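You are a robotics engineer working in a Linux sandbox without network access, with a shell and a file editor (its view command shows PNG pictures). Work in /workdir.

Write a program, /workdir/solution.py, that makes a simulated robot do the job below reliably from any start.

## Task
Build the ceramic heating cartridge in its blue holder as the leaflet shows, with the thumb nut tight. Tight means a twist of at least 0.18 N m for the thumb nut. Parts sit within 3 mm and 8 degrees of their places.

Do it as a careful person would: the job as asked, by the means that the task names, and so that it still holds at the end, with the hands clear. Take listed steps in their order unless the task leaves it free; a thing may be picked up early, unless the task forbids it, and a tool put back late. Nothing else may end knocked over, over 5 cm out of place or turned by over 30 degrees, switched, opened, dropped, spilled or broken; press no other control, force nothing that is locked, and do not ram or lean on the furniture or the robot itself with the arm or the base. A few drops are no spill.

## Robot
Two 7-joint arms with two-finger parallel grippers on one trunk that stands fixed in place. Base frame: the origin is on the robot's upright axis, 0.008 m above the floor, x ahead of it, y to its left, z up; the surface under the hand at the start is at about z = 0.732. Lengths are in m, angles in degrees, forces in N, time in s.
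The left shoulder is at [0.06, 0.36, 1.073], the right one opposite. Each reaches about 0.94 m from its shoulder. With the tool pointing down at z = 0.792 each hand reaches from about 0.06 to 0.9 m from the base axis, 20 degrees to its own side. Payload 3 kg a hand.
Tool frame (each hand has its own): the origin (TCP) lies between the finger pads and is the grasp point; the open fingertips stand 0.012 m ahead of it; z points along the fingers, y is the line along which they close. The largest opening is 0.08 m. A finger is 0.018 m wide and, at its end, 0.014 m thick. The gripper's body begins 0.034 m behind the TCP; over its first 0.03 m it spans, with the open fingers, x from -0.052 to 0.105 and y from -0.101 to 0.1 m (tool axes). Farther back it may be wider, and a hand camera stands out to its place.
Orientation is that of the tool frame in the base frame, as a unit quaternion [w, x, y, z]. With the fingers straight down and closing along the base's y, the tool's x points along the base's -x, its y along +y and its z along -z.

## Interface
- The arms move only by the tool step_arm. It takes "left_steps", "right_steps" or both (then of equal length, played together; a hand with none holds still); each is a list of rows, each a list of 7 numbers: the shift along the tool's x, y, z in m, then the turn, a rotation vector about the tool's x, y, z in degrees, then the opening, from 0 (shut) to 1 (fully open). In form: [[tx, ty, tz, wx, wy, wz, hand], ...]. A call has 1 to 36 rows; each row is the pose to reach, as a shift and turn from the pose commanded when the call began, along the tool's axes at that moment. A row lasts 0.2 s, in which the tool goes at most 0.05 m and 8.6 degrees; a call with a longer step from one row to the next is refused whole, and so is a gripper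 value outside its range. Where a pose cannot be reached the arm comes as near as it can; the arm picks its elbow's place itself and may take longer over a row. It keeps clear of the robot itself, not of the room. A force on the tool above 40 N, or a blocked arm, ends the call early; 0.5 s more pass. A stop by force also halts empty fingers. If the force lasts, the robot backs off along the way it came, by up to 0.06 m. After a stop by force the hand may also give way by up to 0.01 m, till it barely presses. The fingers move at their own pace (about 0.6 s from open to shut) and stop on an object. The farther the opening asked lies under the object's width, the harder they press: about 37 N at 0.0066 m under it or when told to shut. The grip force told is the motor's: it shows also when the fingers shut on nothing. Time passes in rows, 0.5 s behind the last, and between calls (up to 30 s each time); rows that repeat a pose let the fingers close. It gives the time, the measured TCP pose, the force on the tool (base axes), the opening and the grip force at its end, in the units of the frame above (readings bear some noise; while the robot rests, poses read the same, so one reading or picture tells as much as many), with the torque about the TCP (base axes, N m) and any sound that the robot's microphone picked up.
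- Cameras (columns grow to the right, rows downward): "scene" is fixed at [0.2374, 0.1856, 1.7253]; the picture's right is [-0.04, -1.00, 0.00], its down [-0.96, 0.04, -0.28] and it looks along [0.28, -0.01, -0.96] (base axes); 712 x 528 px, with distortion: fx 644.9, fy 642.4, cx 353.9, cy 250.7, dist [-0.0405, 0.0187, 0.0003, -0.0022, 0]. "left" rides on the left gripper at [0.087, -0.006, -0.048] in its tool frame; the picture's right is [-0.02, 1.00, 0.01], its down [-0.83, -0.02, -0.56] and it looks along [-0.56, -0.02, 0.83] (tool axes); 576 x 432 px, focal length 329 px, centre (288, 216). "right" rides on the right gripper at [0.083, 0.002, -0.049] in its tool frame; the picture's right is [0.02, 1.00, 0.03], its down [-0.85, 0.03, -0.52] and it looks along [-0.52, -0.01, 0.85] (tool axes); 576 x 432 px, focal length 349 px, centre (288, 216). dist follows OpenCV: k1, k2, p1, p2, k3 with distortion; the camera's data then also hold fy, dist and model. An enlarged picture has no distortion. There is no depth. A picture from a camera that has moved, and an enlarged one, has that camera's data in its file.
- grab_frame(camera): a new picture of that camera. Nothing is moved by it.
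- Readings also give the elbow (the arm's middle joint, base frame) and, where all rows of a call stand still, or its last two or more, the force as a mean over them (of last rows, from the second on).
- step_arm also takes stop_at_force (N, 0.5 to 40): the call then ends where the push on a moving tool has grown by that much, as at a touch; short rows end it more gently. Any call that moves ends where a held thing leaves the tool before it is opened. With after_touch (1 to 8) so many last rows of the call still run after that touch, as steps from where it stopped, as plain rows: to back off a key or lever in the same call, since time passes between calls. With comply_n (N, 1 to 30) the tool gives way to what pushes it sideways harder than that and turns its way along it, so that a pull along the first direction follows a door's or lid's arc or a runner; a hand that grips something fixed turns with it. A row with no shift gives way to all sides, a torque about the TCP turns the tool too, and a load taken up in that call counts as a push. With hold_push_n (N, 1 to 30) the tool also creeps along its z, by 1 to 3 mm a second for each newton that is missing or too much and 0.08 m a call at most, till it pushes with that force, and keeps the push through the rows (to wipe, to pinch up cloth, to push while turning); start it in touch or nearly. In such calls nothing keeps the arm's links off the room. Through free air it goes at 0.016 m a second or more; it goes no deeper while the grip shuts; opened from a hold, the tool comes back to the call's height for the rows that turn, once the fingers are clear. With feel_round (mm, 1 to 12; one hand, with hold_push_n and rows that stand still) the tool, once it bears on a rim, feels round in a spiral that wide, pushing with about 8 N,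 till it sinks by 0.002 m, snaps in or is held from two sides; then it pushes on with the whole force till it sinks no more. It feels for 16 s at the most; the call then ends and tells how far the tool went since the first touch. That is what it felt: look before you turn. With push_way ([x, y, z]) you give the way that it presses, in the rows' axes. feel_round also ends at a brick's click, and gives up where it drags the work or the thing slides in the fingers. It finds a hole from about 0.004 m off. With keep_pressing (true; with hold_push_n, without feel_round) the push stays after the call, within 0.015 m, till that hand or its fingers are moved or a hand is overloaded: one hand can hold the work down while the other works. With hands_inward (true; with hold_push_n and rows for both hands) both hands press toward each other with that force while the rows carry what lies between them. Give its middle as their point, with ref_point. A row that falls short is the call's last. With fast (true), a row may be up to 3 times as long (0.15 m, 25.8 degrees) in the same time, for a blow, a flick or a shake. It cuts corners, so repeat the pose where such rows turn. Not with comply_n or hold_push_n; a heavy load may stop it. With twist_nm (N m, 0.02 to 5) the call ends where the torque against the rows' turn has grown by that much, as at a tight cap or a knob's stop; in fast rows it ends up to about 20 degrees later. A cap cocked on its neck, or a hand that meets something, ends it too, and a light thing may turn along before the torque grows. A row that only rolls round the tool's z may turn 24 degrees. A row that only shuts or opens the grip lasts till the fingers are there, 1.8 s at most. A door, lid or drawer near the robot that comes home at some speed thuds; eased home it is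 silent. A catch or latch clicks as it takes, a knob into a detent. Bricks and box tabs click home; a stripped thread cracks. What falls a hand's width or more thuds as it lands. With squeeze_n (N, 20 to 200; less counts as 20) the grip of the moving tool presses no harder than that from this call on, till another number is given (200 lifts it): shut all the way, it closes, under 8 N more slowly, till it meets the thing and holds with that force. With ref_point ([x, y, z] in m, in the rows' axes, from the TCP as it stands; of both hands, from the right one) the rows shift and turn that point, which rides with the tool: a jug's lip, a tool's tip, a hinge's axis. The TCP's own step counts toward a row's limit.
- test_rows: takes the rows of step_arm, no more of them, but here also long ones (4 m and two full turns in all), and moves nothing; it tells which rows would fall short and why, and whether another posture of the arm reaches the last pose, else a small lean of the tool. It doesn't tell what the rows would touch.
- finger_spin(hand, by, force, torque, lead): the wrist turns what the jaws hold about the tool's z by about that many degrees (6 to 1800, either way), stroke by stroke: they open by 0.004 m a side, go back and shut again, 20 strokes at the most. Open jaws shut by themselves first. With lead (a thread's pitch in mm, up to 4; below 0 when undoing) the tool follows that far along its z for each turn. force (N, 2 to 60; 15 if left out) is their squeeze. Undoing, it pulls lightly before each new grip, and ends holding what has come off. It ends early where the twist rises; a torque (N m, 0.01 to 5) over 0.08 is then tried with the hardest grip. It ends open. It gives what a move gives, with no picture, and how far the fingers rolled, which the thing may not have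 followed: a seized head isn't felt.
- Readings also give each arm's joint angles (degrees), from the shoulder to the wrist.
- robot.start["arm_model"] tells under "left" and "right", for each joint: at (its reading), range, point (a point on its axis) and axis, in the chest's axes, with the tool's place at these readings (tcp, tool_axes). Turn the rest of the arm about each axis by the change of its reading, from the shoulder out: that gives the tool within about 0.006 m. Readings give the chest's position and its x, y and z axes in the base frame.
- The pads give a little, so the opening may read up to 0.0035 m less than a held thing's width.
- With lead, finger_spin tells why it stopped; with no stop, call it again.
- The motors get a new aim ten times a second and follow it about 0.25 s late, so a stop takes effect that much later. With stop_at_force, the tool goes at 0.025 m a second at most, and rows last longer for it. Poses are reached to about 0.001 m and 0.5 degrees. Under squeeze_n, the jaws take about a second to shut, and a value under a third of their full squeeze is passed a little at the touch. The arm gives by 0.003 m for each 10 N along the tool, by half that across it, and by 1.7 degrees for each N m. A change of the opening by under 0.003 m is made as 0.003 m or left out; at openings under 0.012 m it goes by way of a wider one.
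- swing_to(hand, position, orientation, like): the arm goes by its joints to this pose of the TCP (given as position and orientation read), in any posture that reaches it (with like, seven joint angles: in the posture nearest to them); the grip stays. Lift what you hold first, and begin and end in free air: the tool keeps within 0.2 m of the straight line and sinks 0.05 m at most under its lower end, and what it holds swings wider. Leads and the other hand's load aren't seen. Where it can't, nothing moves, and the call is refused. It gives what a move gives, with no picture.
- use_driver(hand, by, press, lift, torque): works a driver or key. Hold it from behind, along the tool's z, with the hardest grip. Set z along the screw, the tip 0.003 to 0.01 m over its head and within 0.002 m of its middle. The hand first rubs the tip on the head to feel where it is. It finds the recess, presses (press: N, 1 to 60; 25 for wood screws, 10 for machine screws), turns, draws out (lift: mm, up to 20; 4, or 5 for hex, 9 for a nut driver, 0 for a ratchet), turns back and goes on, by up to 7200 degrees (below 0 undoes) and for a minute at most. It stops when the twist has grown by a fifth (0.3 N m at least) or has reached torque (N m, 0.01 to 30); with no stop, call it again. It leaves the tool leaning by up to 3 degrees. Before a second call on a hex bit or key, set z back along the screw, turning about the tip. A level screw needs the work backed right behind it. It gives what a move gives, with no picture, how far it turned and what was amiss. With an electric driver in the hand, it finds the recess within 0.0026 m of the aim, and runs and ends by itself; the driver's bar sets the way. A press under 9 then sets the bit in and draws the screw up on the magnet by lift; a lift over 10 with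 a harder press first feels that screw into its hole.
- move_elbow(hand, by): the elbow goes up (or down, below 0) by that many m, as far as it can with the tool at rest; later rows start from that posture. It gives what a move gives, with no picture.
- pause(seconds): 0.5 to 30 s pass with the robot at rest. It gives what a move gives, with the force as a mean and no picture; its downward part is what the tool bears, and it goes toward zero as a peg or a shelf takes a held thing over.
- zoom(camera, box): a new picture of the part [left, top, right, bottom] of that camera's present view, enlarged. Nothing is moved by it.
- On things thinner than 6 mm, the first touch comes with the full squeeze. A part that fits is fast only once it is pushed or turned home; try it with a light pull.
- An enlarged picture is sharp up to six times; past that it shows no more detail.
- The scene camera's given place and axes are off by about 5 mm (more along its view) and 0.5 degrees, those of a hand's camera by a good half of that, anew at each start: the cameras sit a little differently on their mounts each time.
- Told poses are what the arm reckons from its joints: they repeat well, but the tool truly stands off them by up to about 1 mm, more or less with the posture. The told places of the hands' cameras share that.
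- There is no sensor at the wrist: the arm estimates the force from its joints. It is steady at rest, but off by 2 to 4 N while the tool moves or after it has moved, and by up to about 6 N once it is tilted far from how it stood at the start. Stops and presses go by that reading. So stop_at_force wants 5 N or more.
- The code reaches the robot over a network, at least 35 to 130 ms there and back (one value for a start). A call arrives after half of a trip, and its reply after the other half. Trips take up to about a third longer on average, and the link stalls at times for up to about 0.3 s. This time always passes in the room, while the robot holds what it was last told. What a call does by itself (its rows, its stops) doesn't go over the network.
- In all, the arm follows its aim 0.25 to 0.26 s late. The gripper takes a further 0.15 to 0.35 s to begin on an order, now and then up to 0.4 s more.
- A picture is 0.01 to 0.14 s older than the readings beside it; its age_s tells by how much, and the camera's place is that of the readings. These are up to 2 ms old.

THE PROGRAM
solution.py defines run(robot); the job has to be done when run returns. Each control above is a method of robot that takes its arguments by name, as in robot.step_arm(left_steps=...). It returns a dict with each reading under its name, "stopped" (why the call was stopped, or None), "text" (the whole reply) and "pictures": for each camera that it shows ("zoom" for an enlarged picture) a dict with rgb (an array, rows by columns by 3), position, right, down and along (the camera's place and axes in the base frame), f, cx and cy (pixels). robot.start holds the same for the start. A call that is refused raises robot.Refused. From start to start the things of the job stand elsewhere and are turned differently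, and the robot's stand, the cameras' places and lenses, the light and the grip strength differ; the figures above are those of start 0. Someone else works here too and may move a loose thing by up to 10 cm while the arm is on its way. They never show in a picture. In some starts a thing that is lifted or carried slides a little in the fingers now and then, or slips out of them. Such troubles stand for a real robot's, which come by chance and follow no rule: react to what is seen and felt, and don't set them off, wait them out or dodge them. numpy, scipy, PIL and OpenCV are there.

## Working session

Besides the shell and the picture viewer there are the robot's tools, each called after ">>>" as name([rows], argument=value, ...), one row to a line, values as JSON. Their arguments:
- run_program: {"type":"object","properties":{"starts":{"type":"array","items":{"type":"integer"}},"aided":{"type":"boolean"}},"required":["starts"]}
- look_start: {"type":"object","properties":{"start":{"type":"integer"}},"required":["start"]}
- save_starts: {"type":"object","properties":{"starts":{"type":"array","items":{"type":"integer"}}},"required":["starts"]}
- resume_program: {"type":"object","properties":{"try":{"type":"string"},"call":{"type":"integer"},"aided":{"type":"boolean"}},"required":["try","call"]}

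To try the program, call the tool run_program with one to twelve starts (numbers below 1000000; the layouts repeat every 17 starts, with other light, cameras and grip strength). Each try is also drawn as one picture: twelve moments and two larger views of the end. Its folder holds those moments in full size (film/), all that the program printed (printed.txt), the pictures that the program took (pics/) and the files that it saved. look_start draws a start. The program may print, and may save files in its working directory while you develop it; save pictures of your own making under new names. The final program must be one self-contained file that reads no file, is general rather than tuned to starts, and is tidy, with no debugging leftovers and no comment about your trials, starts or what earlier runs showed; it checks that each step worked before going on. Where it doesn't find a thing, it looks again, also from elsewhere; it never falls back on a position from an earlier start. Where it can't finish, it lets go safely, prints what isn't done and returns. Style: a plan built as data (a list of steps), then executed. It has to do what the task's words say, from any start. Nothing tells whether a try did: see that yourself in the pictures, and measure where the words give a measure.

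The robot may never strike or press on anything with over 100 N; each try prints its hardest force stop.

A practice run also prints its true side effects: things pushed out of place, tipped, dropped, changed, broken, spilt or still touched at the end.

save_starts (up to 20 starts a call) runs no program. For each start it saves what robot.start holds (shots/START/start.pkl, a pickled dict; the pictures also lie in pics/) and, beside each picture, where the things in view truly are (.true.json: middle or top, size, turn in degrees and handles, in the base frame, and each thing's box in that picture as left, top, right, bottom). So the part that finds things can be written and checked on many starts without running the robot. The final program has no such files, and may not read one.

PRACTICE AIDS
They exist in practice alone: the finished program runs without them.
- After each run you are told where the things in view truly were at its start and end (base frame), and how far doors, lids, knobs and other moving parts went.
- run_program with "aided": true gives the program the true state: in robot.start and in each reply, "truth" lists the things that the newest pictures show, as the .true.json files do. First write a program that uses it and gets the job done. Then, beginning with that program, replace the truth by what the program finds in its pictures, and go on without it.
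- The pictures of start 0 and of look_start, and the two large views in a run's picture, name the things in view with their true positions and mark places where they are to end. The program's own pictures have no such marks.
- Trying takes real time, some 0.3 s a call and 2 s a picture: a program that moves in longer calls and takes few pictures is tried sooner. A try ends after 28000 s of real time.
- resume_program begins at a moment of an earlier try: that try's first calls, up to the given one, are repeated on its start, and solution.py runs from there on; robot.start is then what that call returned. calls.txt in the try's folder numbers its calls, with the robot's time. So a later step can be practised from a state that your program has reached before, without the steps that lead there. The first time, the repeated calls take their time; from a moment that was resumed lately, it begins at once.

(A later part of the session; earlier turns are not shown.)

View /tmp/m.png

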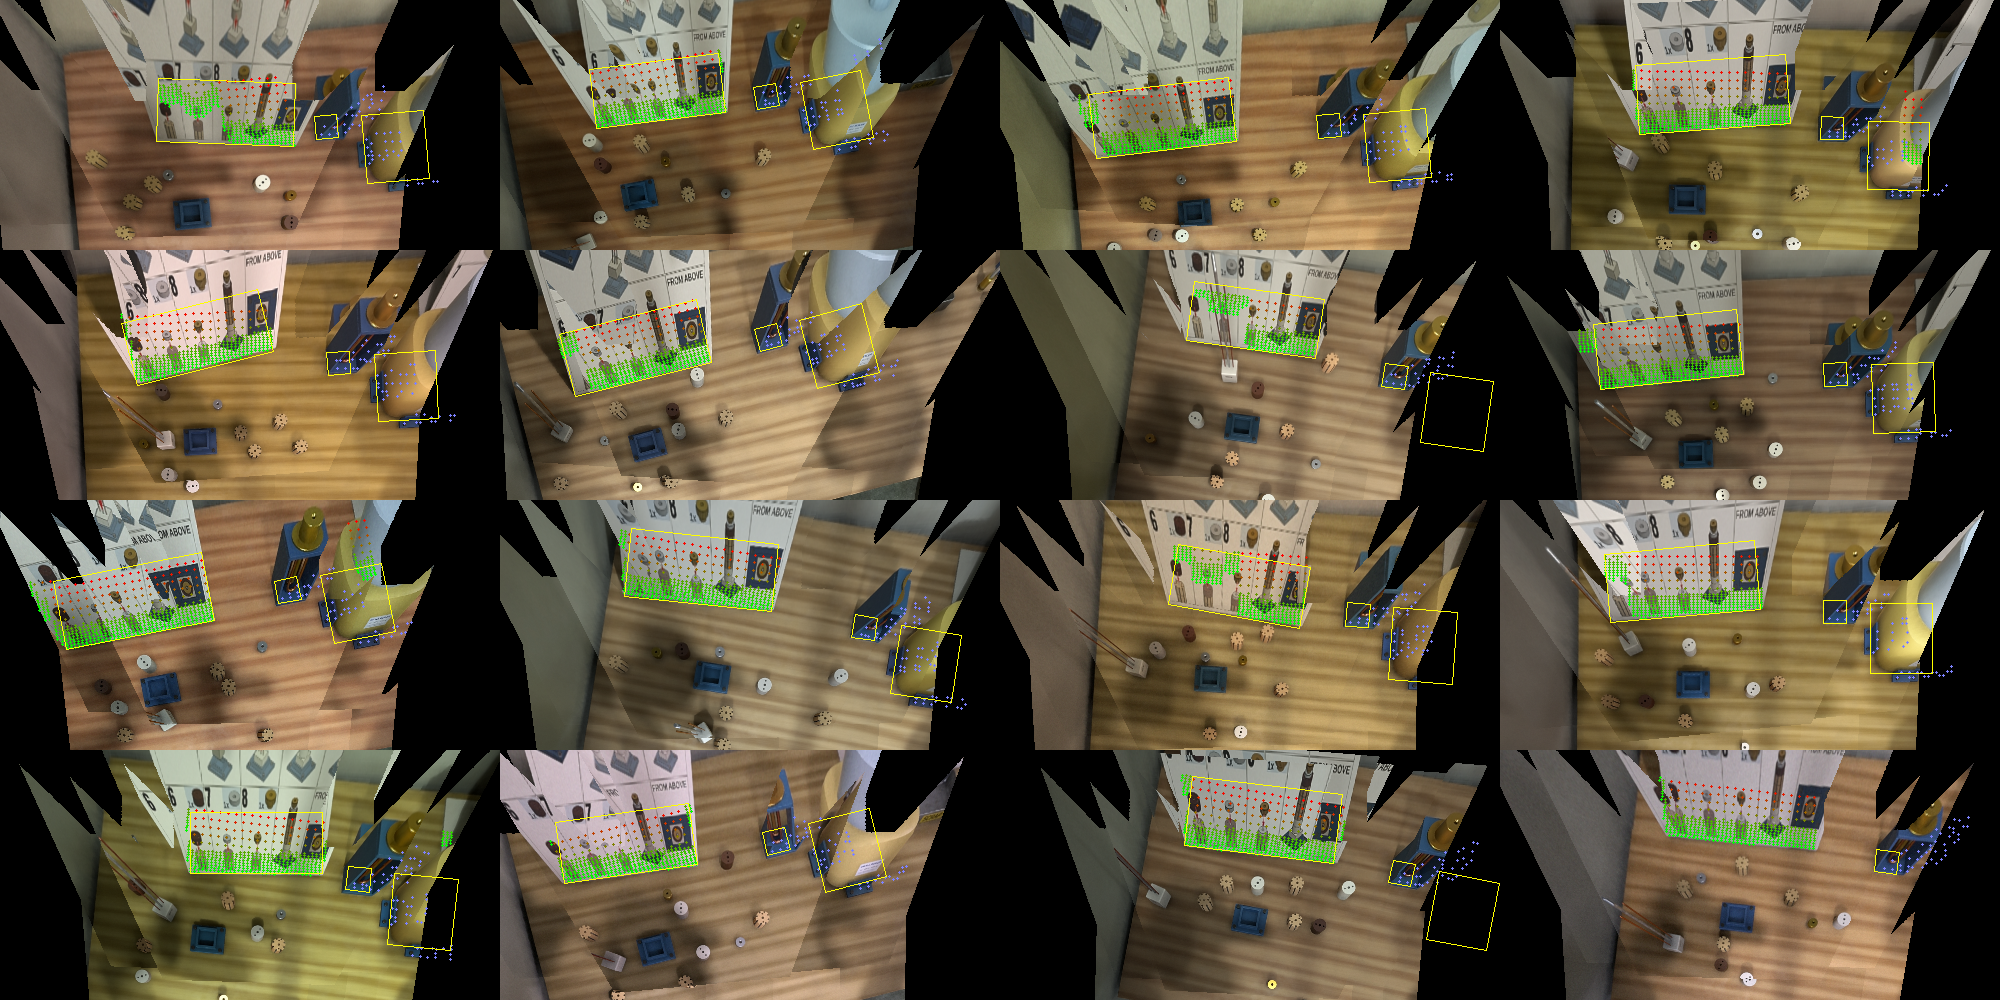

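```bash
cd /workdir && ls -la . src dev && cat src/00_head.py src/10_geometry.py src/20_shapes.py src/30_vision.py
```

```text
.:
total 72
drwxr-xr-x 10 agent agent  4096 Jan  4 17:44 .
drwxr-xr-x 22 root  root   4096 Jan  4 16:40 ..
drwxr-xr-x  2 agent agent  4096 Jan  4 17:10 __pycache__
drwxr-xr-x  2 agent agent  4096 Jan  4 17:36 dev
drwxr-xr-x  2 agent agent  4096 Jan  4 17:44 old
drwxr-xr-x  2 agent agent  4096 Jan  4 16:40 pics
drwxr-xr-x 34 agent agent  4096 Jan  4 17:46 runs
drwxr-xr-x 39 agent agent  4096 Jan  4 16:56 shots
-rw-r--r--  1 agent agent 29018 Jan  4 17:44 solution.py
drwxr-xr-x  2 agent agent  4096 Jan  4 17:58 src
drwxr-xr-x  3 agent agent  4096 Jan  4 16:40 start0

dev:
total 64
drwxr-xr-x  2 agent agent 4096 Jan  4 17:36 .
drwxr-xr-x 10 agent agent 4096 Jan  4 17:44 ..
-rw-r--r--  1 agent agent 1928 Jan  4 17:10 dbg.py
-rw-r--r--  1 agent agent 1190 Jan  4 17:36 lib.py
-rw-r--r--  1 agent agent 2893 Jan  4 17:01 lib0.py
-rw-r--r--  1 agent agent 1879 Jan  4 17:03 m1.py
-rw-r--r--  1 agent agent 1211 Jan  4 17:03 m2.py
-rw-r--r--  1 agent agent  601 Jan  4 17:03 m3.py
-rw-r--r--  1 agent agent 3103 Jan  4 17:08 m4.py
-rwxr-xr-x  1 agent agent  699 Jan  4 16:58 mont.py
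-rw-r--r--  1 agent agent 4970 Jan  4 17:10 t1.py
-rw-r--r--  1 agent agent 6599 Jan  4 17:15 t2.py
-rw-r--r--  1 agent agent 1773 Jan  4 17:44 t3.py
-rw-r--r--  1 agent agent 1881 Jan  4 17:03 v0.py

src:
total 60
drwxr-xr-x  2 agent agent 4096 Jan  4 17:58 .
drwxr-xr-x 10 agent agent 4096 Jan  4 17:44 ..
-rw-r--r--  1 agent agent  264 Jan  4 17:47 00_head.py
-rw-r--r--  1 agent agent 2590 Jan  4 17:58 10_geometry.py
-rw-r--r--  1 agent agent 6637 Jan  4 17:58 20_shapes.py
-rw-r--r--  1 agent agent 8908 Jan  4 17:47 30_vision.py
-rw-r--r--  1 agent agent 6162 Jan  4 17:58 32_finding.py
-rw-r--r--  1 agent agent 3355 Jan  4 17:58 35_body.py
-rw-r--r--  1 agent agent 4560 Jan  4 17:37 40_arm.py
-rw-r--r--  1 agent agent 2894 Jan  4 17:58 45_bench.py
"""Builds the ceramic heating cartridge in its blue holder."""
import itertools
from dataclasses import dataclass

import cv2
import numpy as np
from scipy.optimize import least_squares
from scipy.spatial import KDTree
from scipy.spatial.transform import Rotation


# ---------------------------------------------------------------- geometry

UP = np.array([0.0, 0.0, 1.0])
BENCH_HEIGHT = 732.0  # roughly; it is measured at run time


def unit(vector):
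    return vector / np.maximum(np.linalg.norm(vector, axis=-1, keepdims=True), 1e-9)


def rotation(vector):
    return Rotation.from_rotvec(np.asarray(vector, float), degrees=True).as_matrix()


def rotation_vector(matrix):
    return Rotation.from_matrix(matrix).as_rotvec(degrees=True)


def wrap(angle, period=360.0):
    return (angle + period / 2) % period - period / 2


def bearing(vector):
    return float(np.degrees(np.arctan2(vector[1], vector[0])))


def heading(angle):
    return rotation(UP * angle)[:, 0]


def apart(a, b):
    """Distance of two points as seen from above."""
    return float(np.hypot(a[0] - b[0], a[1] - b[1]))


def box_corners(x, y, z):
    return np.array(list(itertools.product(x, y, z)), float)


def balls(centres, radius):
    return np.insert(np.asarray(centres, float), 3, radius, axis=1)


def tool_axes(yaw, lean=0.0):
    """Fingers down, turned by yaw; a positive lean raises the camera's side."""
    return rotation(UP * yaw) @ rotation([0, 180 + lean, 0])


class Pose:
    """A rigid placement: position p and axes R."""

    def __init__(self, p=(0, 0, 0), R=None):
        self.p = np.array(p, float)
        self.R = np.eye(3) if R is None else R

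    def __matmul__(self, other):
        return Pose(self.place(other.p), self.R @ other.R)

    def inverse(self):
        return Pose(-self.p @ self.R, self.R.T)

    def place(self, points):
        return self.p + np.asarray(points, float) @ self.R.T

    def local(self, points):
        return (points - self.p) @ self.R

    def shifted(self, by):
        return Pose(self.p + by, self.R)

    def at_height(self, z):
        return self.shifted(UP * (z - self.p[2]))

    def turned(self, vector, about=None):
        turn, about = rotation(vector), self.p if about is None else about
        return Pose(about + turn @ (self.p - about), turn @ self.R)

    def toward(self, other, share):
        turn = rotation(share * rotation_vector(other.R @ self.R.T))
        return Pose(self.p + share * (other.p - self.p), turn @ self.R)

    @property
    def yaw(self):
        return wrap(bearing(self.R[:, 1]) - 90)

    @property
    def tilt(self):
        return float(np.degrees(np.arccos(np.clip(self.R[2, 2], -1, 1))))

    @property
    def lean(self):
        """The lean of a tool, as tool_axes takes it."""
        return float(np.degrees(np.arctan2(self.R[2, 0], -self.R[2, 2])))


# ---------------------------------------------------------------- shapes of the kit
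# Sizes are the kit's proportions; their common scale is measured at run time. A shape's frame
# stands in the middle of its underside. Its outline, for an eye given in that frame, is an array
# of rows (point, direction) along the edges that this eye can see.

ROD_TOP, THREAD_FOOT, PIN_TOP, BLOCK_TOP = 200.0, 185.0, 171.5, 28.0
ROD_RADIUS, PIN_RADIUS, PIN_OFFSET, BLOCK_HALF = 2.8, 1.55, 11.5, 22.0
POCKET_FLOOR, POCKET_RIM, POCKET_HALF = 8.0, 20.0, 23.0
THREAD_PITCH = 1.0
LEAFLET_SLOPE, LEAFLET_TOP = 1.45, 300.0
SQUARE = np.array([[1, 1, 0], [-1, 1, 0], [-1, -1, 0], [1, -1, 0]])


def arc(centre, radius, angles):
    a = np.radians(angles)
    flat = np.zeros_like(a)
    return np.c_[centre + radius * np.c_[np.cos(a), np.sin(a), flat], -np.sin(a), np.cos(a), flat]


def circle(centre, radius, count):
    return arc(centre, radius, np.arange(count) * 360 / count)


def line(a, b, count):
    a, b = np.asarray(a, float), np.asarray(b, float)
    share = (np.arange(count)[:, None] + 0.5) / count
    return np.c_[a + share * (b - a), np.tile(unit(b - a), (count, 1))]


def polygon(corners, count):
    return np.vstack([line(a, b, count) for a, b in zip(corners, np.roll(corners, 1, axis=0))])


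def flanks(x, radius, foot, top, eye, count):
    """The two side lines of an upright cylinder."""
    toward = eye - [x, 0, 0]
    half = np.degrees(np.arccos(radius / max(np.hypot(*toward[:2]), radius)))
    feet = arc([x, 0, foot], radius, bearing(toward) + np.array([-half, half]))[:, :3]
    return np.vstack([line(f, f + UP * (top - foot), count if half > 20 else 0) for f in feet])


def rounded_box(half_x, half_y, height, fillet, eye, spacing):
    """The silhouette of a box with rounded edges."""
    half = np.array([half_x, half_y, height / 2]) - fillet
    rows = []
    for k, signs in itertools.product(range(3), itertools.product((-1, 1), repeat=2)):
        side, along = np.insert(signs, k, 0), np.eye(3)[k]
        middle = UP * height / 2 + side * half
        normal = unit(np.cross(along, eye - middle))
        normal *= np.sign(normal @ side)
        if np.all(normal * side >= 0):
            middle = middle + fillet * normal
            length = 2 * half[k] * np.linalg.norm(np.cross(along, unit(eye - middle)))
            rows.append(line(middle - half * along, middle + half * along, int(length / spacing)))
    return np.vstack(rows)


@dataclass(frozen=True)
class Disc:
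    """A round part with a bore: a ceramic piece, the washer or the nut."""
    name: str
    radius: float
    height: float
    bore: float
    chamfer: float = 0.0
    collar: float = 0.0
    pin_holes: bool = False
    grooves: bool = False

    @property
    def face(self):
        return self.height

    def outline(self, eye):
        angles = np.arange(64) * 360 / 64
        if self.grooves:
            angles = angles[abs(wrap(angles, 45)) < 15]
        near = np.hypot(*eye[:2]) * np.cos(np.radians(angles - bearing(eye))) > self.radius * 1.2
        edge = self.chamfer * 0.3
        top, foot = self.height - edge, self.collar + edge
        front, back = (top, foot) if eye[2] > self.height / 2 else (foot, top)
        rows = [arc([0, 0, front], self.radius - edge, angles),
                arc([0, 0, back], self.radius - edge, angles[near]),
                flanks(0, self.radius, foot, top, eye, 4),
                circle([0, 0, front], self.bore + edge, 24)]
        if self.pin_holes:
            rows += [circle([x, 0, front], 2.4, 16) for x in (-PIN_OFFSET, PIN_OFFSET)]
        return np.vstack(rows)

    def bulk(self):
        return balls(np.vstack([circle(UP * (self.height - 4), self.radius - 3.5, 12)[:, :3], UP * (self.height - 4)]), 4)


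@dataclass(frozen=True)
class Head:
    """The terminal head, or the stretch of it between two heights."""
    name: str
    foot: float
    height: float
    face: float
    radius: float

    def outline(self, eye):
        rows = [rounded_box(BLOCK_HALF, BLOCK_HALF, BLOCK_TOP, 3, eye, 2)] if not self.foot else []
        foot = max(self.foot, BLOCK_TOP)
        near, far = (bearing(eye) + side + np.linspace(-70, 70, 9) for side in (0, 180))
        for x in (-PIN_OFFSET, PIN_OFFSET):
            if foot < PIN_TOP - 4:
                rows.append(flanks(x, PIN_RADIUS, foot, min(self.height, PIN_TOP - 2), eye, 10))
            if foot < PIN_TOP < self.height:
                rows += [circle([x, 0, PIN_TOP], 0.6, 6), arc([x, 0, PIN_TOP - 2], PIN_RADIUS, near[::2])]
            if not self.foot:
                rows.append(arc([x, 0, BLOCK_TOP], PIN_RADIUS, near[::2]))
        if foot < THREAD_FOOT:
            rows.append(flanks(0, ROD_RADIUS, foot, min(self.height, THREAD_FOOT), eye, 14))
        if self.height == ROD_TOP:
            rows += [flanks(0, 2.95, THREAD_FOOT + 1, ROD_TOP - 2, eye, 8), circle(UP * ROD_TOP, 2.0, 20),
                     arc(UP * ROD_TOP, 2.0, far)]
        return np.vstack(rows)

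    @staticmethod
    def bulk():
        block = box_corners((-16, 0, 16), (-16, 0, 16), (BLOCK_TOP - 7,))
        return np.vstack([balls(block, 9), balls(np.outer(np.linspace(BLOCK_TOP, ROD_TOP - 14, 12), UP), 22)])


@dataclass(frozen=True)
class Holder:
    """The bolted plate with its square pocket; x runs along its long side."""
    name: str = "blue holder"
    radius: float = 64.0
    height: float = POCKET_RIM
    face: float = POCKET_FLOOR

    @staticmethod
    def outline(eye):
        bolts = [polygon(arc(corner * [40, 30, 0] + UP * 11.8, 5.9, np.arange(30, 360, 60))[:, :3], 2)
                 for corner in SQUARE]
        return np.vstack([rounded_box(50, 40, POCKET_FLOOR, 1.5, eye, 3),
                          polygon(SQUARE * POCKET_HALF + UP * (POCKET_RIM - 0.6), 10), *bolts])

    @staticmethod
    def bulk():
        return balls(np.vstack([polygon(SQUARE * [45, 35, 0] + UP * 7, 9), polygon(SQUARE * 25 + UP * 16, 6)])[:, :3], 6)


HOLDER = Holder()
HEAD = Head("terminal head", 0, ROD_TOP, face=BLOCK_TOP, radius=31)
HEAD_BLOCK = Head("terminal head's block", 0, BLOCK_TOP + 20, face=BLOCK_TOP, radius=36)
ROD_TIP = Head("rod's tip", 150, ROD_TOP, face=ROD_TOP, radius=20)
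SPACER = Disc("white spacer", 19, 22, 3.5, pin_holes=True)
SEGMENT = Disc("wound segment", 19, 22, 3.5, pin_holes=True, grooves=True)
END_PIECE = Disc("brown end piece", 19, 18, 3.5, pin_holes=True)
WASHER = Disc("thick washer", 14, 8, 3.4, chamfer=0.8)
NUT = Disc("thumb nut", 13, 18, 3.1, chamfer=0.6, collar=8)
KINDS = (HEAD, SEGMENT, END_PIECE, SPACER, NUT, WASHER)  # glare washes colour out, so coloured kinds go first


# ---------------------------------------------------------------- pictures

def camera_pose(picture):
    axes = np.c_[picture["right"], picture["down"], picture["along"]]
    return Pose(np.array(picture["position"]) * 1000, Rotation.from_matrix(axes).as_matrix())


class View:
    """A picture without distortion and the pose of the camera that took it."""

    # Brightness counts for less than hue, so that shadows and wood grain make weaker edges.
    CHANNELS = np.array([[0.33, 0.33, 0.33], [1.5, -1.5, 0], [0.6, 0.6, -1.2]], np.float32)

    def __init__(self, picture, pose):
        self.pose, self.focal = pose, picture["f"]
        self.centre = np.array([picture["cx"], picture["cy"]]) - 0.5
        self.rgb = np.asarray(picture["rgb"], np.uint8)
        self.field = cv2.GaussianBlur(np.log(self.rgb + np.float32(25)) @ self.CHANNELS.T, (0, 0), 0.9)
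        self.clear = np.zeros(self.rgb.shape[:2], np.uint8)
        self.clear[2:-2, 2:-2] = 1

    def project(self, points):
        local = self.pose.local(points)
        return self.focal * local[..., :2] / np.maximum(local[..., 2:], 1.0) + self.centre

    def meet(self, pixels, height):
        """Where the lines of sight through these pixels reach that height."""
        ray = np.insert(pixels - self.centre, 2, self.focal, axis=-1) @ self.pose.R.T
        return self.pose.p + ray * (height - self.pose.p[2]) / np.minimum(ray[..., 2:], -1.0)

    def pixel_size(self, point):
        return max(self.pose.local(point)[2], 1.0) / self.focal

    def hide(self, corners):
        """Leaves out what lies behind a convex body, such as a finger."""
        pixels = np.clip(self.project(corners), -2e4, 2e4).astype(np.int32)
        cv2.fillConvexPoly(self.clear, cv2.convexHull(pixels), 0)

    @staticmethod
    def sample(image, pixels):
        grid = np.atleast_2d(pixels[..., 0], pixels[..., 1])
        values = cv2.remap(image, *np.float32(grid), cv2.INTER_LINEAR, borderMode=cv2.BORDER_REPLICATE)
        return values.reshape(pixels.shape[:-1] + image.shape[2:])

    def shows(self, points):
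        return self.sample(self.clear, self.project(points)) > 0

    def colour(self, points):
        return np.median(self.sample(self.rgb, self.project(points)), axis=0) + 1.0

    def outline(self, shape, pose, scale):
        rows = shape.outline(pose.local(self.pose.p) / scale)
        return pose.place(rows[:, :3] * scale), rows[:, 3:] @ pose.R.T

    def nearest_edges(self, points, directions, reach):
        """For each point: the normal in the picture, the way to the edge in pixels, its strength."""
        pixels = self.project(points)
        along = unit(self.project(points + 0.1 * directions) - pixels)
        normal = along[:, ::-1] * [1, -1]
        steps = np.arange(-int(reach) - 3, int(reach) + 4)
        track = pixels[:, None] + normal[:, None] * steps[:, None]
        profile = sum(self.sample(self.field, track + along[:, None] * k) for k in (-1.5, 0, 1.5)) / 3
        slope = np.linalg.norm(profile[:, 2:] - profile[:, :-2], axis=2)
        before, middle, after = slope[:, :-2], slope[:, 1:-1], slope[:, 2:]
        merit = (np.minimum(middle, 0.2) + 0.1 * middle) * (middle >= before) * (middle >= after)
        best = np.arange(len(points)), np.argmax(merit * np.exp(-0.5 * (steps[2:-2] / reach) ** 2), axis=1)
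        bend = np.minimum((before - 2 * middle + after)[best], -1e-6)
        offset = steps[2:-2][best[1]] + np.clip(0.5 * (before - after)[best] / bend, -1, 1)
        return normal, offset, np.clip((merit[best] - 0.02) / 0.06, 0, 1)


class EdgeMap:
    """The edges of a view, laid out on a square piece of a plane, for matching outlines."""

    def __init__(self, view, plane, half, grid):
        self.view, self.plane, self.grid, self.half = view, plane, grid, int(half / grid)
        steps = np.arange(-self.half, self.half + 1) * grid
        x, y = np.meshgrid(steps, steps)
        pixels = view.project(plane.place(np.dstack([x, y, 0 * x])))
        blur = max(0.45 * grid / view.pixel_size(plane.p), 0.3)
        flat = view.sample(cv2.GaussianBlur(view.field, (0, 0), blur), pixels)
        slope = cv2.Sobel(flat, -1, 1, 0, scale=1 / 8) + 1j * cv2.Sobel(flat, -1, 0, 1, scale=1 / 8)
        edges = (slope ** 2).sum(axis=2)
        edges *= cv2.erode(view.sample(view.clear, pixels), np.ones((3, 3), np.uint8))
        energy = abs(edges)
        floor = 0.03 ** 2 + (0.02 * grid) ** 2
        edges *= 1 / np.sqrt((energy + floor) * (cv2.dilate(energy, np.ones((5, 5))) + floor))
        self.edges = np.dstack([edges.real, edges.imag]).astype(np.float32)

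    def cells(self, points):
        """Where the lines of sight through these points meet the plane."""
        eye = self.plane.local(self.view.pose.p)
        ray = self.plane.local(points) - eye
        return (eye[:2] - ray[..., :2] * eye[2] / ray[..., 2:]) / self.grid + self.half

    def match(self, shape, pose, scale, span):
        """How well the outline matches for each shift in the plane, up to span either way."""
        points, directions = self.view.outline(shape, pose, scale)
        cells = self.cells(points)
        normal = unit(self.cells(points + 0.1 * directions) - cells) @ [1j, -1]
        cells = np.round(cells).astype(int)
        low, size, reach = cells.min(axis=0), np.ptp(cells, axis=0) + 1, int(span / self.grid)
        template = np.zeros((size[1], size[0], 2), np.float32)
        np.add.at(template, tuple((cells - low).T[::-1]), np.c_[(normal ** 2).real, (normal ** 2).imag])
        window = cv2.warpAffine(self.edges, np.c_[np.eye(2), reach - low], tuple(map(int, size + 2 * reach)),
                                flags=cv2.INTER_NEAREST)
        return cv2.matchTemplate(window, template, cv2.TM_CCORR) / len(points)

    def peaks(self, shape, poses, scale, span, least=-1.0, most=1):
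        """The best (score, pose) matches among these poses and their shifts."""
        scores = np.array([self.match(shape, pose, scale, span) for pose in poses])
        best, reach, found = scores.max(axis=0), int(span / self.grid), []
        while len(found) < most and best.max() > least:
            row, column = np.unravel_index(np.argmax(best), best.shape)
            shift = self.plane.R @ [column - reach, row - reach, 0] * self.grid
            found.append((float(best[row, column]), poses[np.argmax(scores[:, row, column])].shifted(shift)))
            cv2.circle(best, (int(column), int(row)), int(shape.radius / self.grid), -2.0, -1)
        return found


def search(view, shape, pose, scale, span, turns=(0,), grid=0.5):
    """The best match within span of a pose, trying these turns about the shape's own axis."""
    plane = pose @ Pose(UP * shape.face * scale)
    edges = EdgeMap(view, plane, span + 2.2 * shape.radius, grid)
    return edges.peaks(shape, [pose @ Pose(R=rotation(UP * turn)) for turn in turns], scale, span)[0][1]


ON_TABLE = (20, 20, 0.7, 0.05, 0.05, 20)
LEVEL = (20, 20, 20, 0.05, 0.05, 20)
FREE = (20, 20, 20, 10, 10, 20)


def fit(views, shape, pose, scale, freedom, reach=1.0):
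    """Draws an outline onto the edges in the views; returns the pose and the share that fits.

    freedom tells how far the shape's face may plausibly shift and turn, along the base's axes.
    """
    stiffness, moved, support = np.diag(1 / np.square(freedom)), np.zeros(6), 0.0
    for within in np.geomspace(reach, 0.2, 7):
        pivot = pose.place(UP * shape.face * scale)
        rows = []
        for view in views:
            points, directions = view.outline(shape, pose, scale)
            seen = view.shows(points)
            if seen.mean() < 0.25:
                continue
            points, directions = points[seen], directions[seen]
            size = view.pixel_size(points.mean(axis=0))
            normal, offset, strength = view.nearest_edges(points, directions, max(within / size, 1.5))
            local = view.pose.local(points)
            sight = -(normal * local[:, :2]).sum(axis=1) / local[:, 2]
            across = np.c_[normal, sight] @ view.pose.R.T
            miss = offset * local[:, 2] / view.focal
            rows.append(np.c_[across, np.radians(np.cross(points - pivot, across)), miss, strength,
                              abs(offset) < max(0.25 / size, 1.0)])
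        if not rows:
            return pose, 0.0
        rows = np.vstack(rows)
        slopes, (miss, strength, close) = rows[:, :6], rows[:, 6:].T
        step = np.zeros(6)
        for _ in range(4):
            weight = strength / (1 + ((miss - slopes @ step) / (0.5 * within)) ** 2) / 0.3 ** 2
            step = np.linalg.solve(slopes.T * weight @ slopes + stiffness,
                                   slopes.T * weight @ miss - stiffness @ moved)
        pose, moved = pose.turned(step[3:], pivot).shifted(step[:3]), moved + step
        support = float(np.mean(close * np.minimum(2 * strength, 1)))
    return pose, support
```

```bash
cd /workdir && cat src/32_finding.py src/35_body.py src/40_arm.py src/45_bench.py
```

```text
# ---------------------------------------------------------------- finding things

def blueness(view):
    tone = np.log(cv2.GaussianBlur(np.float32(view.rgb), (0, 0), 1.5) + 4)
    return tone[..., 2] - tone[..., 0]


def find_holder(view):
    """The holder's rough pose and the kit's rough scale, or None."""
    blue = blueness(view)
    blue = (blue > max(np.median(blue) + 0.5, 0.1)) & (view.clear > 0)
    _, _, stats, middles = cv2.connectedComponentsWithStats(np.uint8(blue))
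    matches = []
    for area, middle in zip(stats[1:, cv2.CC_STAT_AREA], middles[1:]):
        spot = view.meet(middle, BENCH_HEIGHT + POCKET_FLOOR)
        if 2500 < area * view.pixel_size(spot) ** 2 < 16000:
            edges = EdgeMap(view, Pose(spot), 120, 2.0)
            poses = [Pose(spot - UP * POCKET_FLOOR, rotation(UP * yaw)) for yaw in range(0, 180, 4)]
            matches += [(*edges.peaks(HOLDER, poses, scale, 36)[0], scale) for scale in np.arange(0.87, 1.18, 0.03)]
    score, pose, scale = max(matches, key=lambda match: match[0], default=(0, None, 1))
    return (pose, scale) if score > 0.42 else None


def find_bench_edge(views, origin, outward):
    """How far the bench's top runs on from a point that way, or None."""
    distances = np.arange(120, 520, 2.0)
    points = origin + distances[:, None, None] * outward + np.outer(np.arange(-240, 160, 4), np.cross(outward, UP))
    steps = []
    for view in views:
        field = np.where(view.shows(points)[..., None], view.sample(view.field, view.project(points)), np.nan)
        steps.append(field[4:] - field[:-4])
    steps = np.ma.masked_invalid(np.hstack(steps))
    strength = np.linalg.norm(np.ma.median(steps, axis=1).filled(0), axis=1) * (steps[..., 0].count(axis=1) > 50)
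    first = np.argmax(strength > 0.6 * strength.max())
    return distances[first + 2 + np.argmax(strength[first:first + 5])] if strength.max() > 0.15 else None


def find_fixtures(views, bench):
    """Balls (x, y, z, radius) over the leaflet and the blue-footed equipment beside it.

    A place counts as covered if no view shows wood there. The leaflet leans back from its foot;
    the equipment rises straight up and reaches on behind its blue parts.
    """
    cell = 4
    back, aside = np.mgrid[-160:400:cell, -700:400:cell]
    points = bench.holder.p - back[..., None] * bench.front + aside[..., None] * bench.left
    tone = np.min([np.where(view.shows(points), view.sample(blueness(view), view.project(points)), np.inf)
                   for view in views], axis=0)
    away = np.hypot(back, aside)
    wood, blue = np.median(tone[(away > 80) & (away < 160)]), np.median(tone[away < 35])
    inside = np.isfinite(tone) & (away > 80) & (aside < bench.left_edge - 8)

    def patches(mask, size):
        kernel = cv2.getStructuringElement(cv2.MORPH_ELLIPSE, (size // cell | 1,) * 2)
        solid = cv2.morphologyEx(np.uint8(mask), cv2.MORPH_OPEN, kernel)
        return mask & (cv2.dilate(solid, np.ones((7, 7), np.uint8)) > 0)

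    equipment = patches(inside & (tone > max(0.15, 0.25 * wood + 0.75 * blue)), 16)
    paper = patches(inside & (tone > max(0.6 * wood, wood + 0.18)) & ~equipment, 70)
    equipment &= cv2.blur(np.float32(paper), (35, 35)) < 0.25
    foot = np.where(paper, back, np.inf).min(axis=0)
    height = np.clip((back - foot) * LEAFLET_SLOPE, -1, 1e3)
    coarse = (back % 24 == 0) & (aside % 24 == 0)
    sheet = (height >= 0) & (height < LEAFLET_TOP) & (coarse | (height < 90) & (back % 8 == 0) & (aside % 12 == 0))
    feet = points[equipment & (back % 12 == 0) & (aside % 12 == 0)]
    feet = np.vstack([feet + unit(feet - bench.holder.p) * behind for behind in (15, 60, 105)])
    feet = feet[np.unique(feet // 24, axis=0, return_index=True)[1]]
    return np.vstack([balls(points[sheet] + np.outer(height[sheet], UP), 4 + height[sheet] / 16),
                      *(balls(feet + UP * level, 30) for level in (25, 75, 125))])


def spot_things(view, bench):
    """The places on the bench where a view seems to show a part."""
    tile, spots = 120, []
    for corner in itertools.product(range(-4, 5), repeat=2):
        middle = Pose(view.pose.p + np.append(corner, 0) * tile).at_height(bench.height)
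        if view.shows(middle.place(circle(UP * 15, tile / 2, 8)[:, :3])).any() and np.hypot(*corner) < 4.2:
            for shape, turns in ((SPACER, (0, 45, 90, 135)), (WASHER, (0,)), (NUT, (0,)),
                                 (HEAD_BLOCK, range(0, 90, 9))):
                edges = EdgeMap(view, middle.shifted(UP * shape.face * bench.scale), tile / 2 + 60, 1.2)
                poses = [middle.turned(UP * turn) for turn in turns]
                spots += edges.peaks(shape, poses, bench.scale, tile / 2 + 2, least=0.27, most=5)
    places = []
    for _, pose in sorted(spots, key=lambda spot: -spot[0]):
        if bench.has_room_at(pose.p) and all(apart(pose.p, place) > 24 for place in places):
            places.append(pose.p)
    return places


def recognise(view, place, scale, span=14):
    """The shape and pose of the part that stands near a place, or None."""
    found = []
    for shape in (SPACER, END_PIECE, WASHER, NUT, HEAD_BLOCK):
        turns = (0,) if shape in (WASHER, NUT) else range(0, 180, 6)
        pose = search(view, shape, Pose(place), scale, span, turns, grid=0.7)
        found.append((*fit([view], shape, pose, scale, ON_TABLE, 1.5), shape))
    pose, support, shape = max(found, key=lambda entry: entry[1])
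    if support < 0.5:
        return None
    if shape is HEAD_BLOCK:
        return HEAD, pose

    def tone(height, radius, angles=np.arange(0, 360, 10)):
        return np.log(view.colour(pose.place(arc(UP * height, radius, angles)[:, :3] * scale)) + 8)

    (red, green, blue), wood = tone(shape.face, 7.5), tone(0, shape.radius + 16)
    if not shape.pin_holes:
        kind = NUT if green - blue > 0.25 else WASHER
    elif green - tone(shape.face, 16.5, np.arange(22.5, 360, 45))[1] > 0.35:
        kind = SEGMENT
    else:
        kind = END_PIECE if red - blue - 0.7 * (green - wood[1]) > 0.25 else SPACER
    return kind, next(entry[0] for entry in found if entry[2] is (SPACER if kind is SEGMENT else kind))


# ---------------------------------------------------------------- the robot's own body

def hand_boxes(opening):
    """The hand as boxes (x range, y range, z range) in the tool frame."""
    gap = opening / 2
    fingers = [box for side in (-1, 1) for box in (
        ((-9, 9), sorted((side * gap, side * (gap + 14))), (-10, 12)),
        ((-11, 11), sorted((side * (gap + 4), side * (gap + 27))), (-36, -10)))]
    body = [((-20, 20), (-101, 101), (-60, -35)), ((-34, 32), (-104, 104), (-135, -60)),
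            ((-52, -20), (-20, 20), (-92, -39))]
    camera = [((32, 55), (-9, 9), (-108, -82)), ((55, 76), (-9, 9), (-96, -70)), ((75, 115), (-24, 24), (-88, -45))]
    return np.array(fingers + body + camera, float)


class Linkage:
    """The joints of one arm. Its methods work on many postures at once."""

    LINK_RADII = np.array([60, 60, 60, 60, 50, 35, 35, 52, 55, 48, 50, 50, 45])

    def __init__(self, model, chest, side):
        self.inward = -1 if side == "left" else 1
        self.at, self.limits = np.array(model["at"]), np.array(model["range"]).T
        self.points = chest.place(np.array(model["point"]) * 1000)
        self.axes = unit(np.array(model["axis"]) @ chest.R.T)
        self.tool = chest @ Pose(np.array(model["tcp"]) * 1000, np.array(model["tool_axes"]).T)

    def forward(self, joints):
        """The joints' points and axes, and the tool's position and axes."""
        R, shift, points, axes = np.tile(np.eye(3), (len(joints), 1, 1)), 0, [], []
        for point, axis, angles in zip(self.points, self.axes, (joints - self.at).T):
            points.append(R @ point + shift)
            axes.append(R @ axis)
            R = R @ rotation(np.outer(angles, axis))
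            shift = points[-1] - R @ point
        return np.array(points), np.array(axes), R @ self.tool.p + shift, R @ self.tool.R

    def follow(self, joints, positions, rotations):
        """The postures that the least turn of the joints leads to, and whether they get there."""
        for _ in range(4):
            points, axes, p, R = self.forward(joints)
            error = np.c_[(positions - p) / 300, np.radians(rotation_vector(rotations @ R.swapaxes(1, 2)))]
            slopes = np.dstack([np.cross(axes, p - points) / 300, axes]).transpose(1, 2, 0)
            pull = np.linalg.solve(slopes @ slopes.swapaxes(1, 2) + 1e-3 * np.eye(6), error[..., None])
            joints = np.clip(joints + np.clip(np.degrees(slopes * pull).sum(axis=1), -25, 25), *self.limits)
        return joints, np.linalg.norm(error, axis=1) < 0.004

    def links(self, joints):
        """The centres of balls of LINK_RADII that cover the arm from the elbow to the flange."""
        points, axes, p, R = self.forward(joints)
        elbow, wrist, across = points[3], points[4], axes[5] * self.inward
        back = axes[4] * np.sign(np.sum(axes[4] * (elbow - wrist), axis=1, keepdims=True))
        knuckle = p - R[..., 2] * np.sum(R[..., 2] * (p - wrist), axis=1, keepdims=True)
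        forearm = [(300, 0), (220, 0), (180, 45), (130, 80), (70, 90), (0, 70), (0, 0)]
        return np.stack([elbow - 55 * axes[3], elbow + 55 * axes[3],
                         *(wrist + back * behind + across * beside for behind, beside in forearm),
                         (wrist + knuckle) / 2, *(knuckle + R[..., 2] * ahead for ahead in (-35, 15, 65))], axis=1)


# ---------------------------------------------------------------- arms

class Setback(Exception):
    """A step did not work out as expected; it may be tried again."""


class Arm:
    """One arm with its gripper and its camera."""

    FULL_OPENING = 80.0

    def __init__(self, robot, side, readings):
        self.robot, self.side, self.readings = robot, side, readings
        self.aim = self.pose
        self.opening = min(self.width, self.FULL_OPENING)
        self.lens = robot.grab_frame(camera=side)["pictures"][side]
        self.told_mount = self.pose.inverse() @ camera_pose(self.lens)
        self.mount_error = Pose()

    @property
    def pose(self):
        axes = Rotation.from_quat(np.roll(self.readings[f"{self.side}_orientation"], -1)).as_matrix()
        return Pose(np.array(self.readings[f"{self.side}_position"]) * 1000, axes)

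    @property
    def width(self):
        return self.readings[f"{self.side}_width"] * 1000

    @property
    def force(self):
        return np.array(self.readings[f"{self.side}_force"])

    @property
    def joints(self):
        return np.array(self.readings[f"{self.side}_joint angles"], float)

    @property
    def mount(self):
        return self.told_mount @ self.mount_error

    def call(self, control, **arguments):
        reply = getattr(self.robot, control)(**arguments)
        self.readings.update(reply)
        self.aim = self.pose
        return reply

    def play(self, poses, **options):
        """Runs through these poses, one a row. Returns why it was stopped, or None."""
        for first in range(0, len(poses), 36):
            start, part = self.aim, poses[first:first + 36]
            drift = poses[first - 1].inverse() @ start if first else Pose()
            steps = [start.inverse() @ pose @ drift.toward(Pose(), min(1.0, (k + 1) / min(len(part), 8)))
                     for k, pose in enumerate(part)]
            rows = [[*(step.p / 1000).tolist(), *rotation_vector(step.R).tolist(),
                     float(self.opening / self.FULL_OPENING)] for step in steps]
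            reply = self.call("step_arm", **{f"{self.side}_steps": rows}, **options)
            if reply["stopped"]:
                return reply["stopped"]
            short = np.linalg.norm(self.pose.p - part[-1].p)
            if short > 12:
                return "the arm fell short"
            if short < 2 and np.linalg.norm(steps[-1].p) < 40:
                self.aim = part[-1].toward(self.pose, 0.5)
        return None

    def move(self, goal, pace=35.0, rest=0, **options):
        """Goes straight to a pose, at most pace mm a row."""
        step = self.aim.inverse() @ goal
        count = int(max(np.linalg.norm(step.p) / pace, np.linalg.norm(rotation_vector(step.R)) / 7.5)) + 1
        return self.play([self.aim.toward(goal, (k + 1) / count) for k in range(count)] + [goal] * rest, **options)

    def set_opening(self, opening, **options):
        self.opening = float(np.clip(opening, 0, self.FULL_OPENING))
        self.play([self.aim] * 3, **options)

    def view(self, picture):
        """The view for a picture just taken, with the fingers left out."""
        view = View(picture, camera_pose(picture) @ self.mount_error)
        for side in (-1, 1):
            inner = side * (self.width / 2 - 0.5)
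            view.hide(self.pose.place(np.vstack([
                box_corners((-10, 10), (inner, inner + side * 16), (-9, 13)),
                box_corners((-12, 12), (inner + side * 8, inner + side * 30), (-36,))])))
        return view

    def look(self, points=None, margin=0.0):
        """A picture from this hand, enlarged on the given points."""
        if points is None:
            return self.view(self.robot.grab_frame(camera=self.side)["pictures"][self.side])
        return self.view(zoom(self.robot, self.side, self.lens, self.pose @ self.mount, points, margin))


def zoom(robot, camera, lens, pose, points, margin):
    """An enlarged picture that holds these points with a margin round them."""
    local = pose.local(np.atleast_2d(points))
    depth = np.maximum(local[:, 2:], 20.0)
    low, high = ((local[:, :2] + sign * margin) * lens["f"] / depth + [lens["cx"], lens["cy"]] for sign in (-1, 1))
    low, high = low.min(axis=0), high.max(axis=0)
    frame = np.array(lens["rgb"].shape[1::-1])
    size = frame * np.clip(np.max((high - low) / frame), 1 / 6, 0.9)
    corner = np.clip((low + high - size) / 2, 0, frame - size)
    return robot.zoom(camera=camera, box=[int(edge) for edge in (*corner, *(corner + size))])["pictures"]["zoom"]


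# ---------------------------------------------------------------- what is known of the bench

class Thing:
    """A loose part: where it was last seen, and what each look took it for."""

    def __init__(self, shape, pose):
        self.pose, self.votes = pose, [shape]

    @property
    def shape(self):
        return max(KINDS, key=self.votes.count)


class Bench:
    """The bench with the holder, the loose parts and what has been built so far."""

    def __init__(self):
        self.height, self.scale = BENCH_HEIGHT, 1.0
        self.holder = self.head = self.left_edge = self.front_edge = None
        self.fixtures = np.empty((0, 4))
        self.loose, self.stack = [], []

    @property
    def left(self):
        return heading(90 + wrap(self.holder.yaw - 90, 180))

    @property
    def front(self):
        return np.cross(UP, self.left)

    @property
    def travel_height(self):
        """The height at which a hand with a part in it passes over the rod."""
        return self.height + (POCKET_FLOOR + ROD_TOP + SPACER.height) * self.scale + 28

    @property
    def stack_top(self):
        """The height of the stack over the head's underside."""
        return (BLOCK_TOP + sum(shape.height for shape in self.stack)) * self.scale

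    def from_edges(self, points):
        if self.left_edge is None:
            return np.full(np.shape(points)[:-1], 1000.0)
        offset = points - self.holder.p
        return np.minimum(self.left_edge - offset @ self.left, self.front_edge - offset @ self.front)

    def from_wall(self, points):
        """The wall stands a finger's breadth beyond the bench's left edge."""
        if self.left_edge is None:
            return np.full(np.shape(points)[:-1], 1000.0)
        return self.left_edge + 8 - (points - self.holder.p) @ self.left

    def has_room_at(self, place):
        under = np.hypot(*(self.fixtures[:, :2] - place[:2]).T) < 18
        return self.from_edges(place) > 0 and not np.any(self.fixtures[under, 2] > self.height + 60)

    def bulk(self, shape, pose):
        own = shape.bulk() * self.scale
        return balls(pose.place(own[:, :3]), own[:, 3])

    def obstacles(self, but=None, rod=True):
        """Balls (x, y, z, radius) over everything on the bench."""
        placed = [(thing.shape, thing.pose) for thing in self.loose if thing is not but]
        placed += [(HOLDER, self.holder), (HEAD, self.head if rod else None)]
        return np.vstack([self.fixtures, *(self.bulk(shape, pose) for shape, pose in placed if pose)])

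    def thing_at(self, place, within):
        return next((thing for thing in self.loose if apart(thing.pose.p, place) < within), None)

    def note(self, shape, pose):
        thing = self.thing_at(pose.p, 20)
        if thing:
            thing.pose = pose
            thing.votes.append(shape)
        else:
            self.loose.append(Thing(shape, pose))
```

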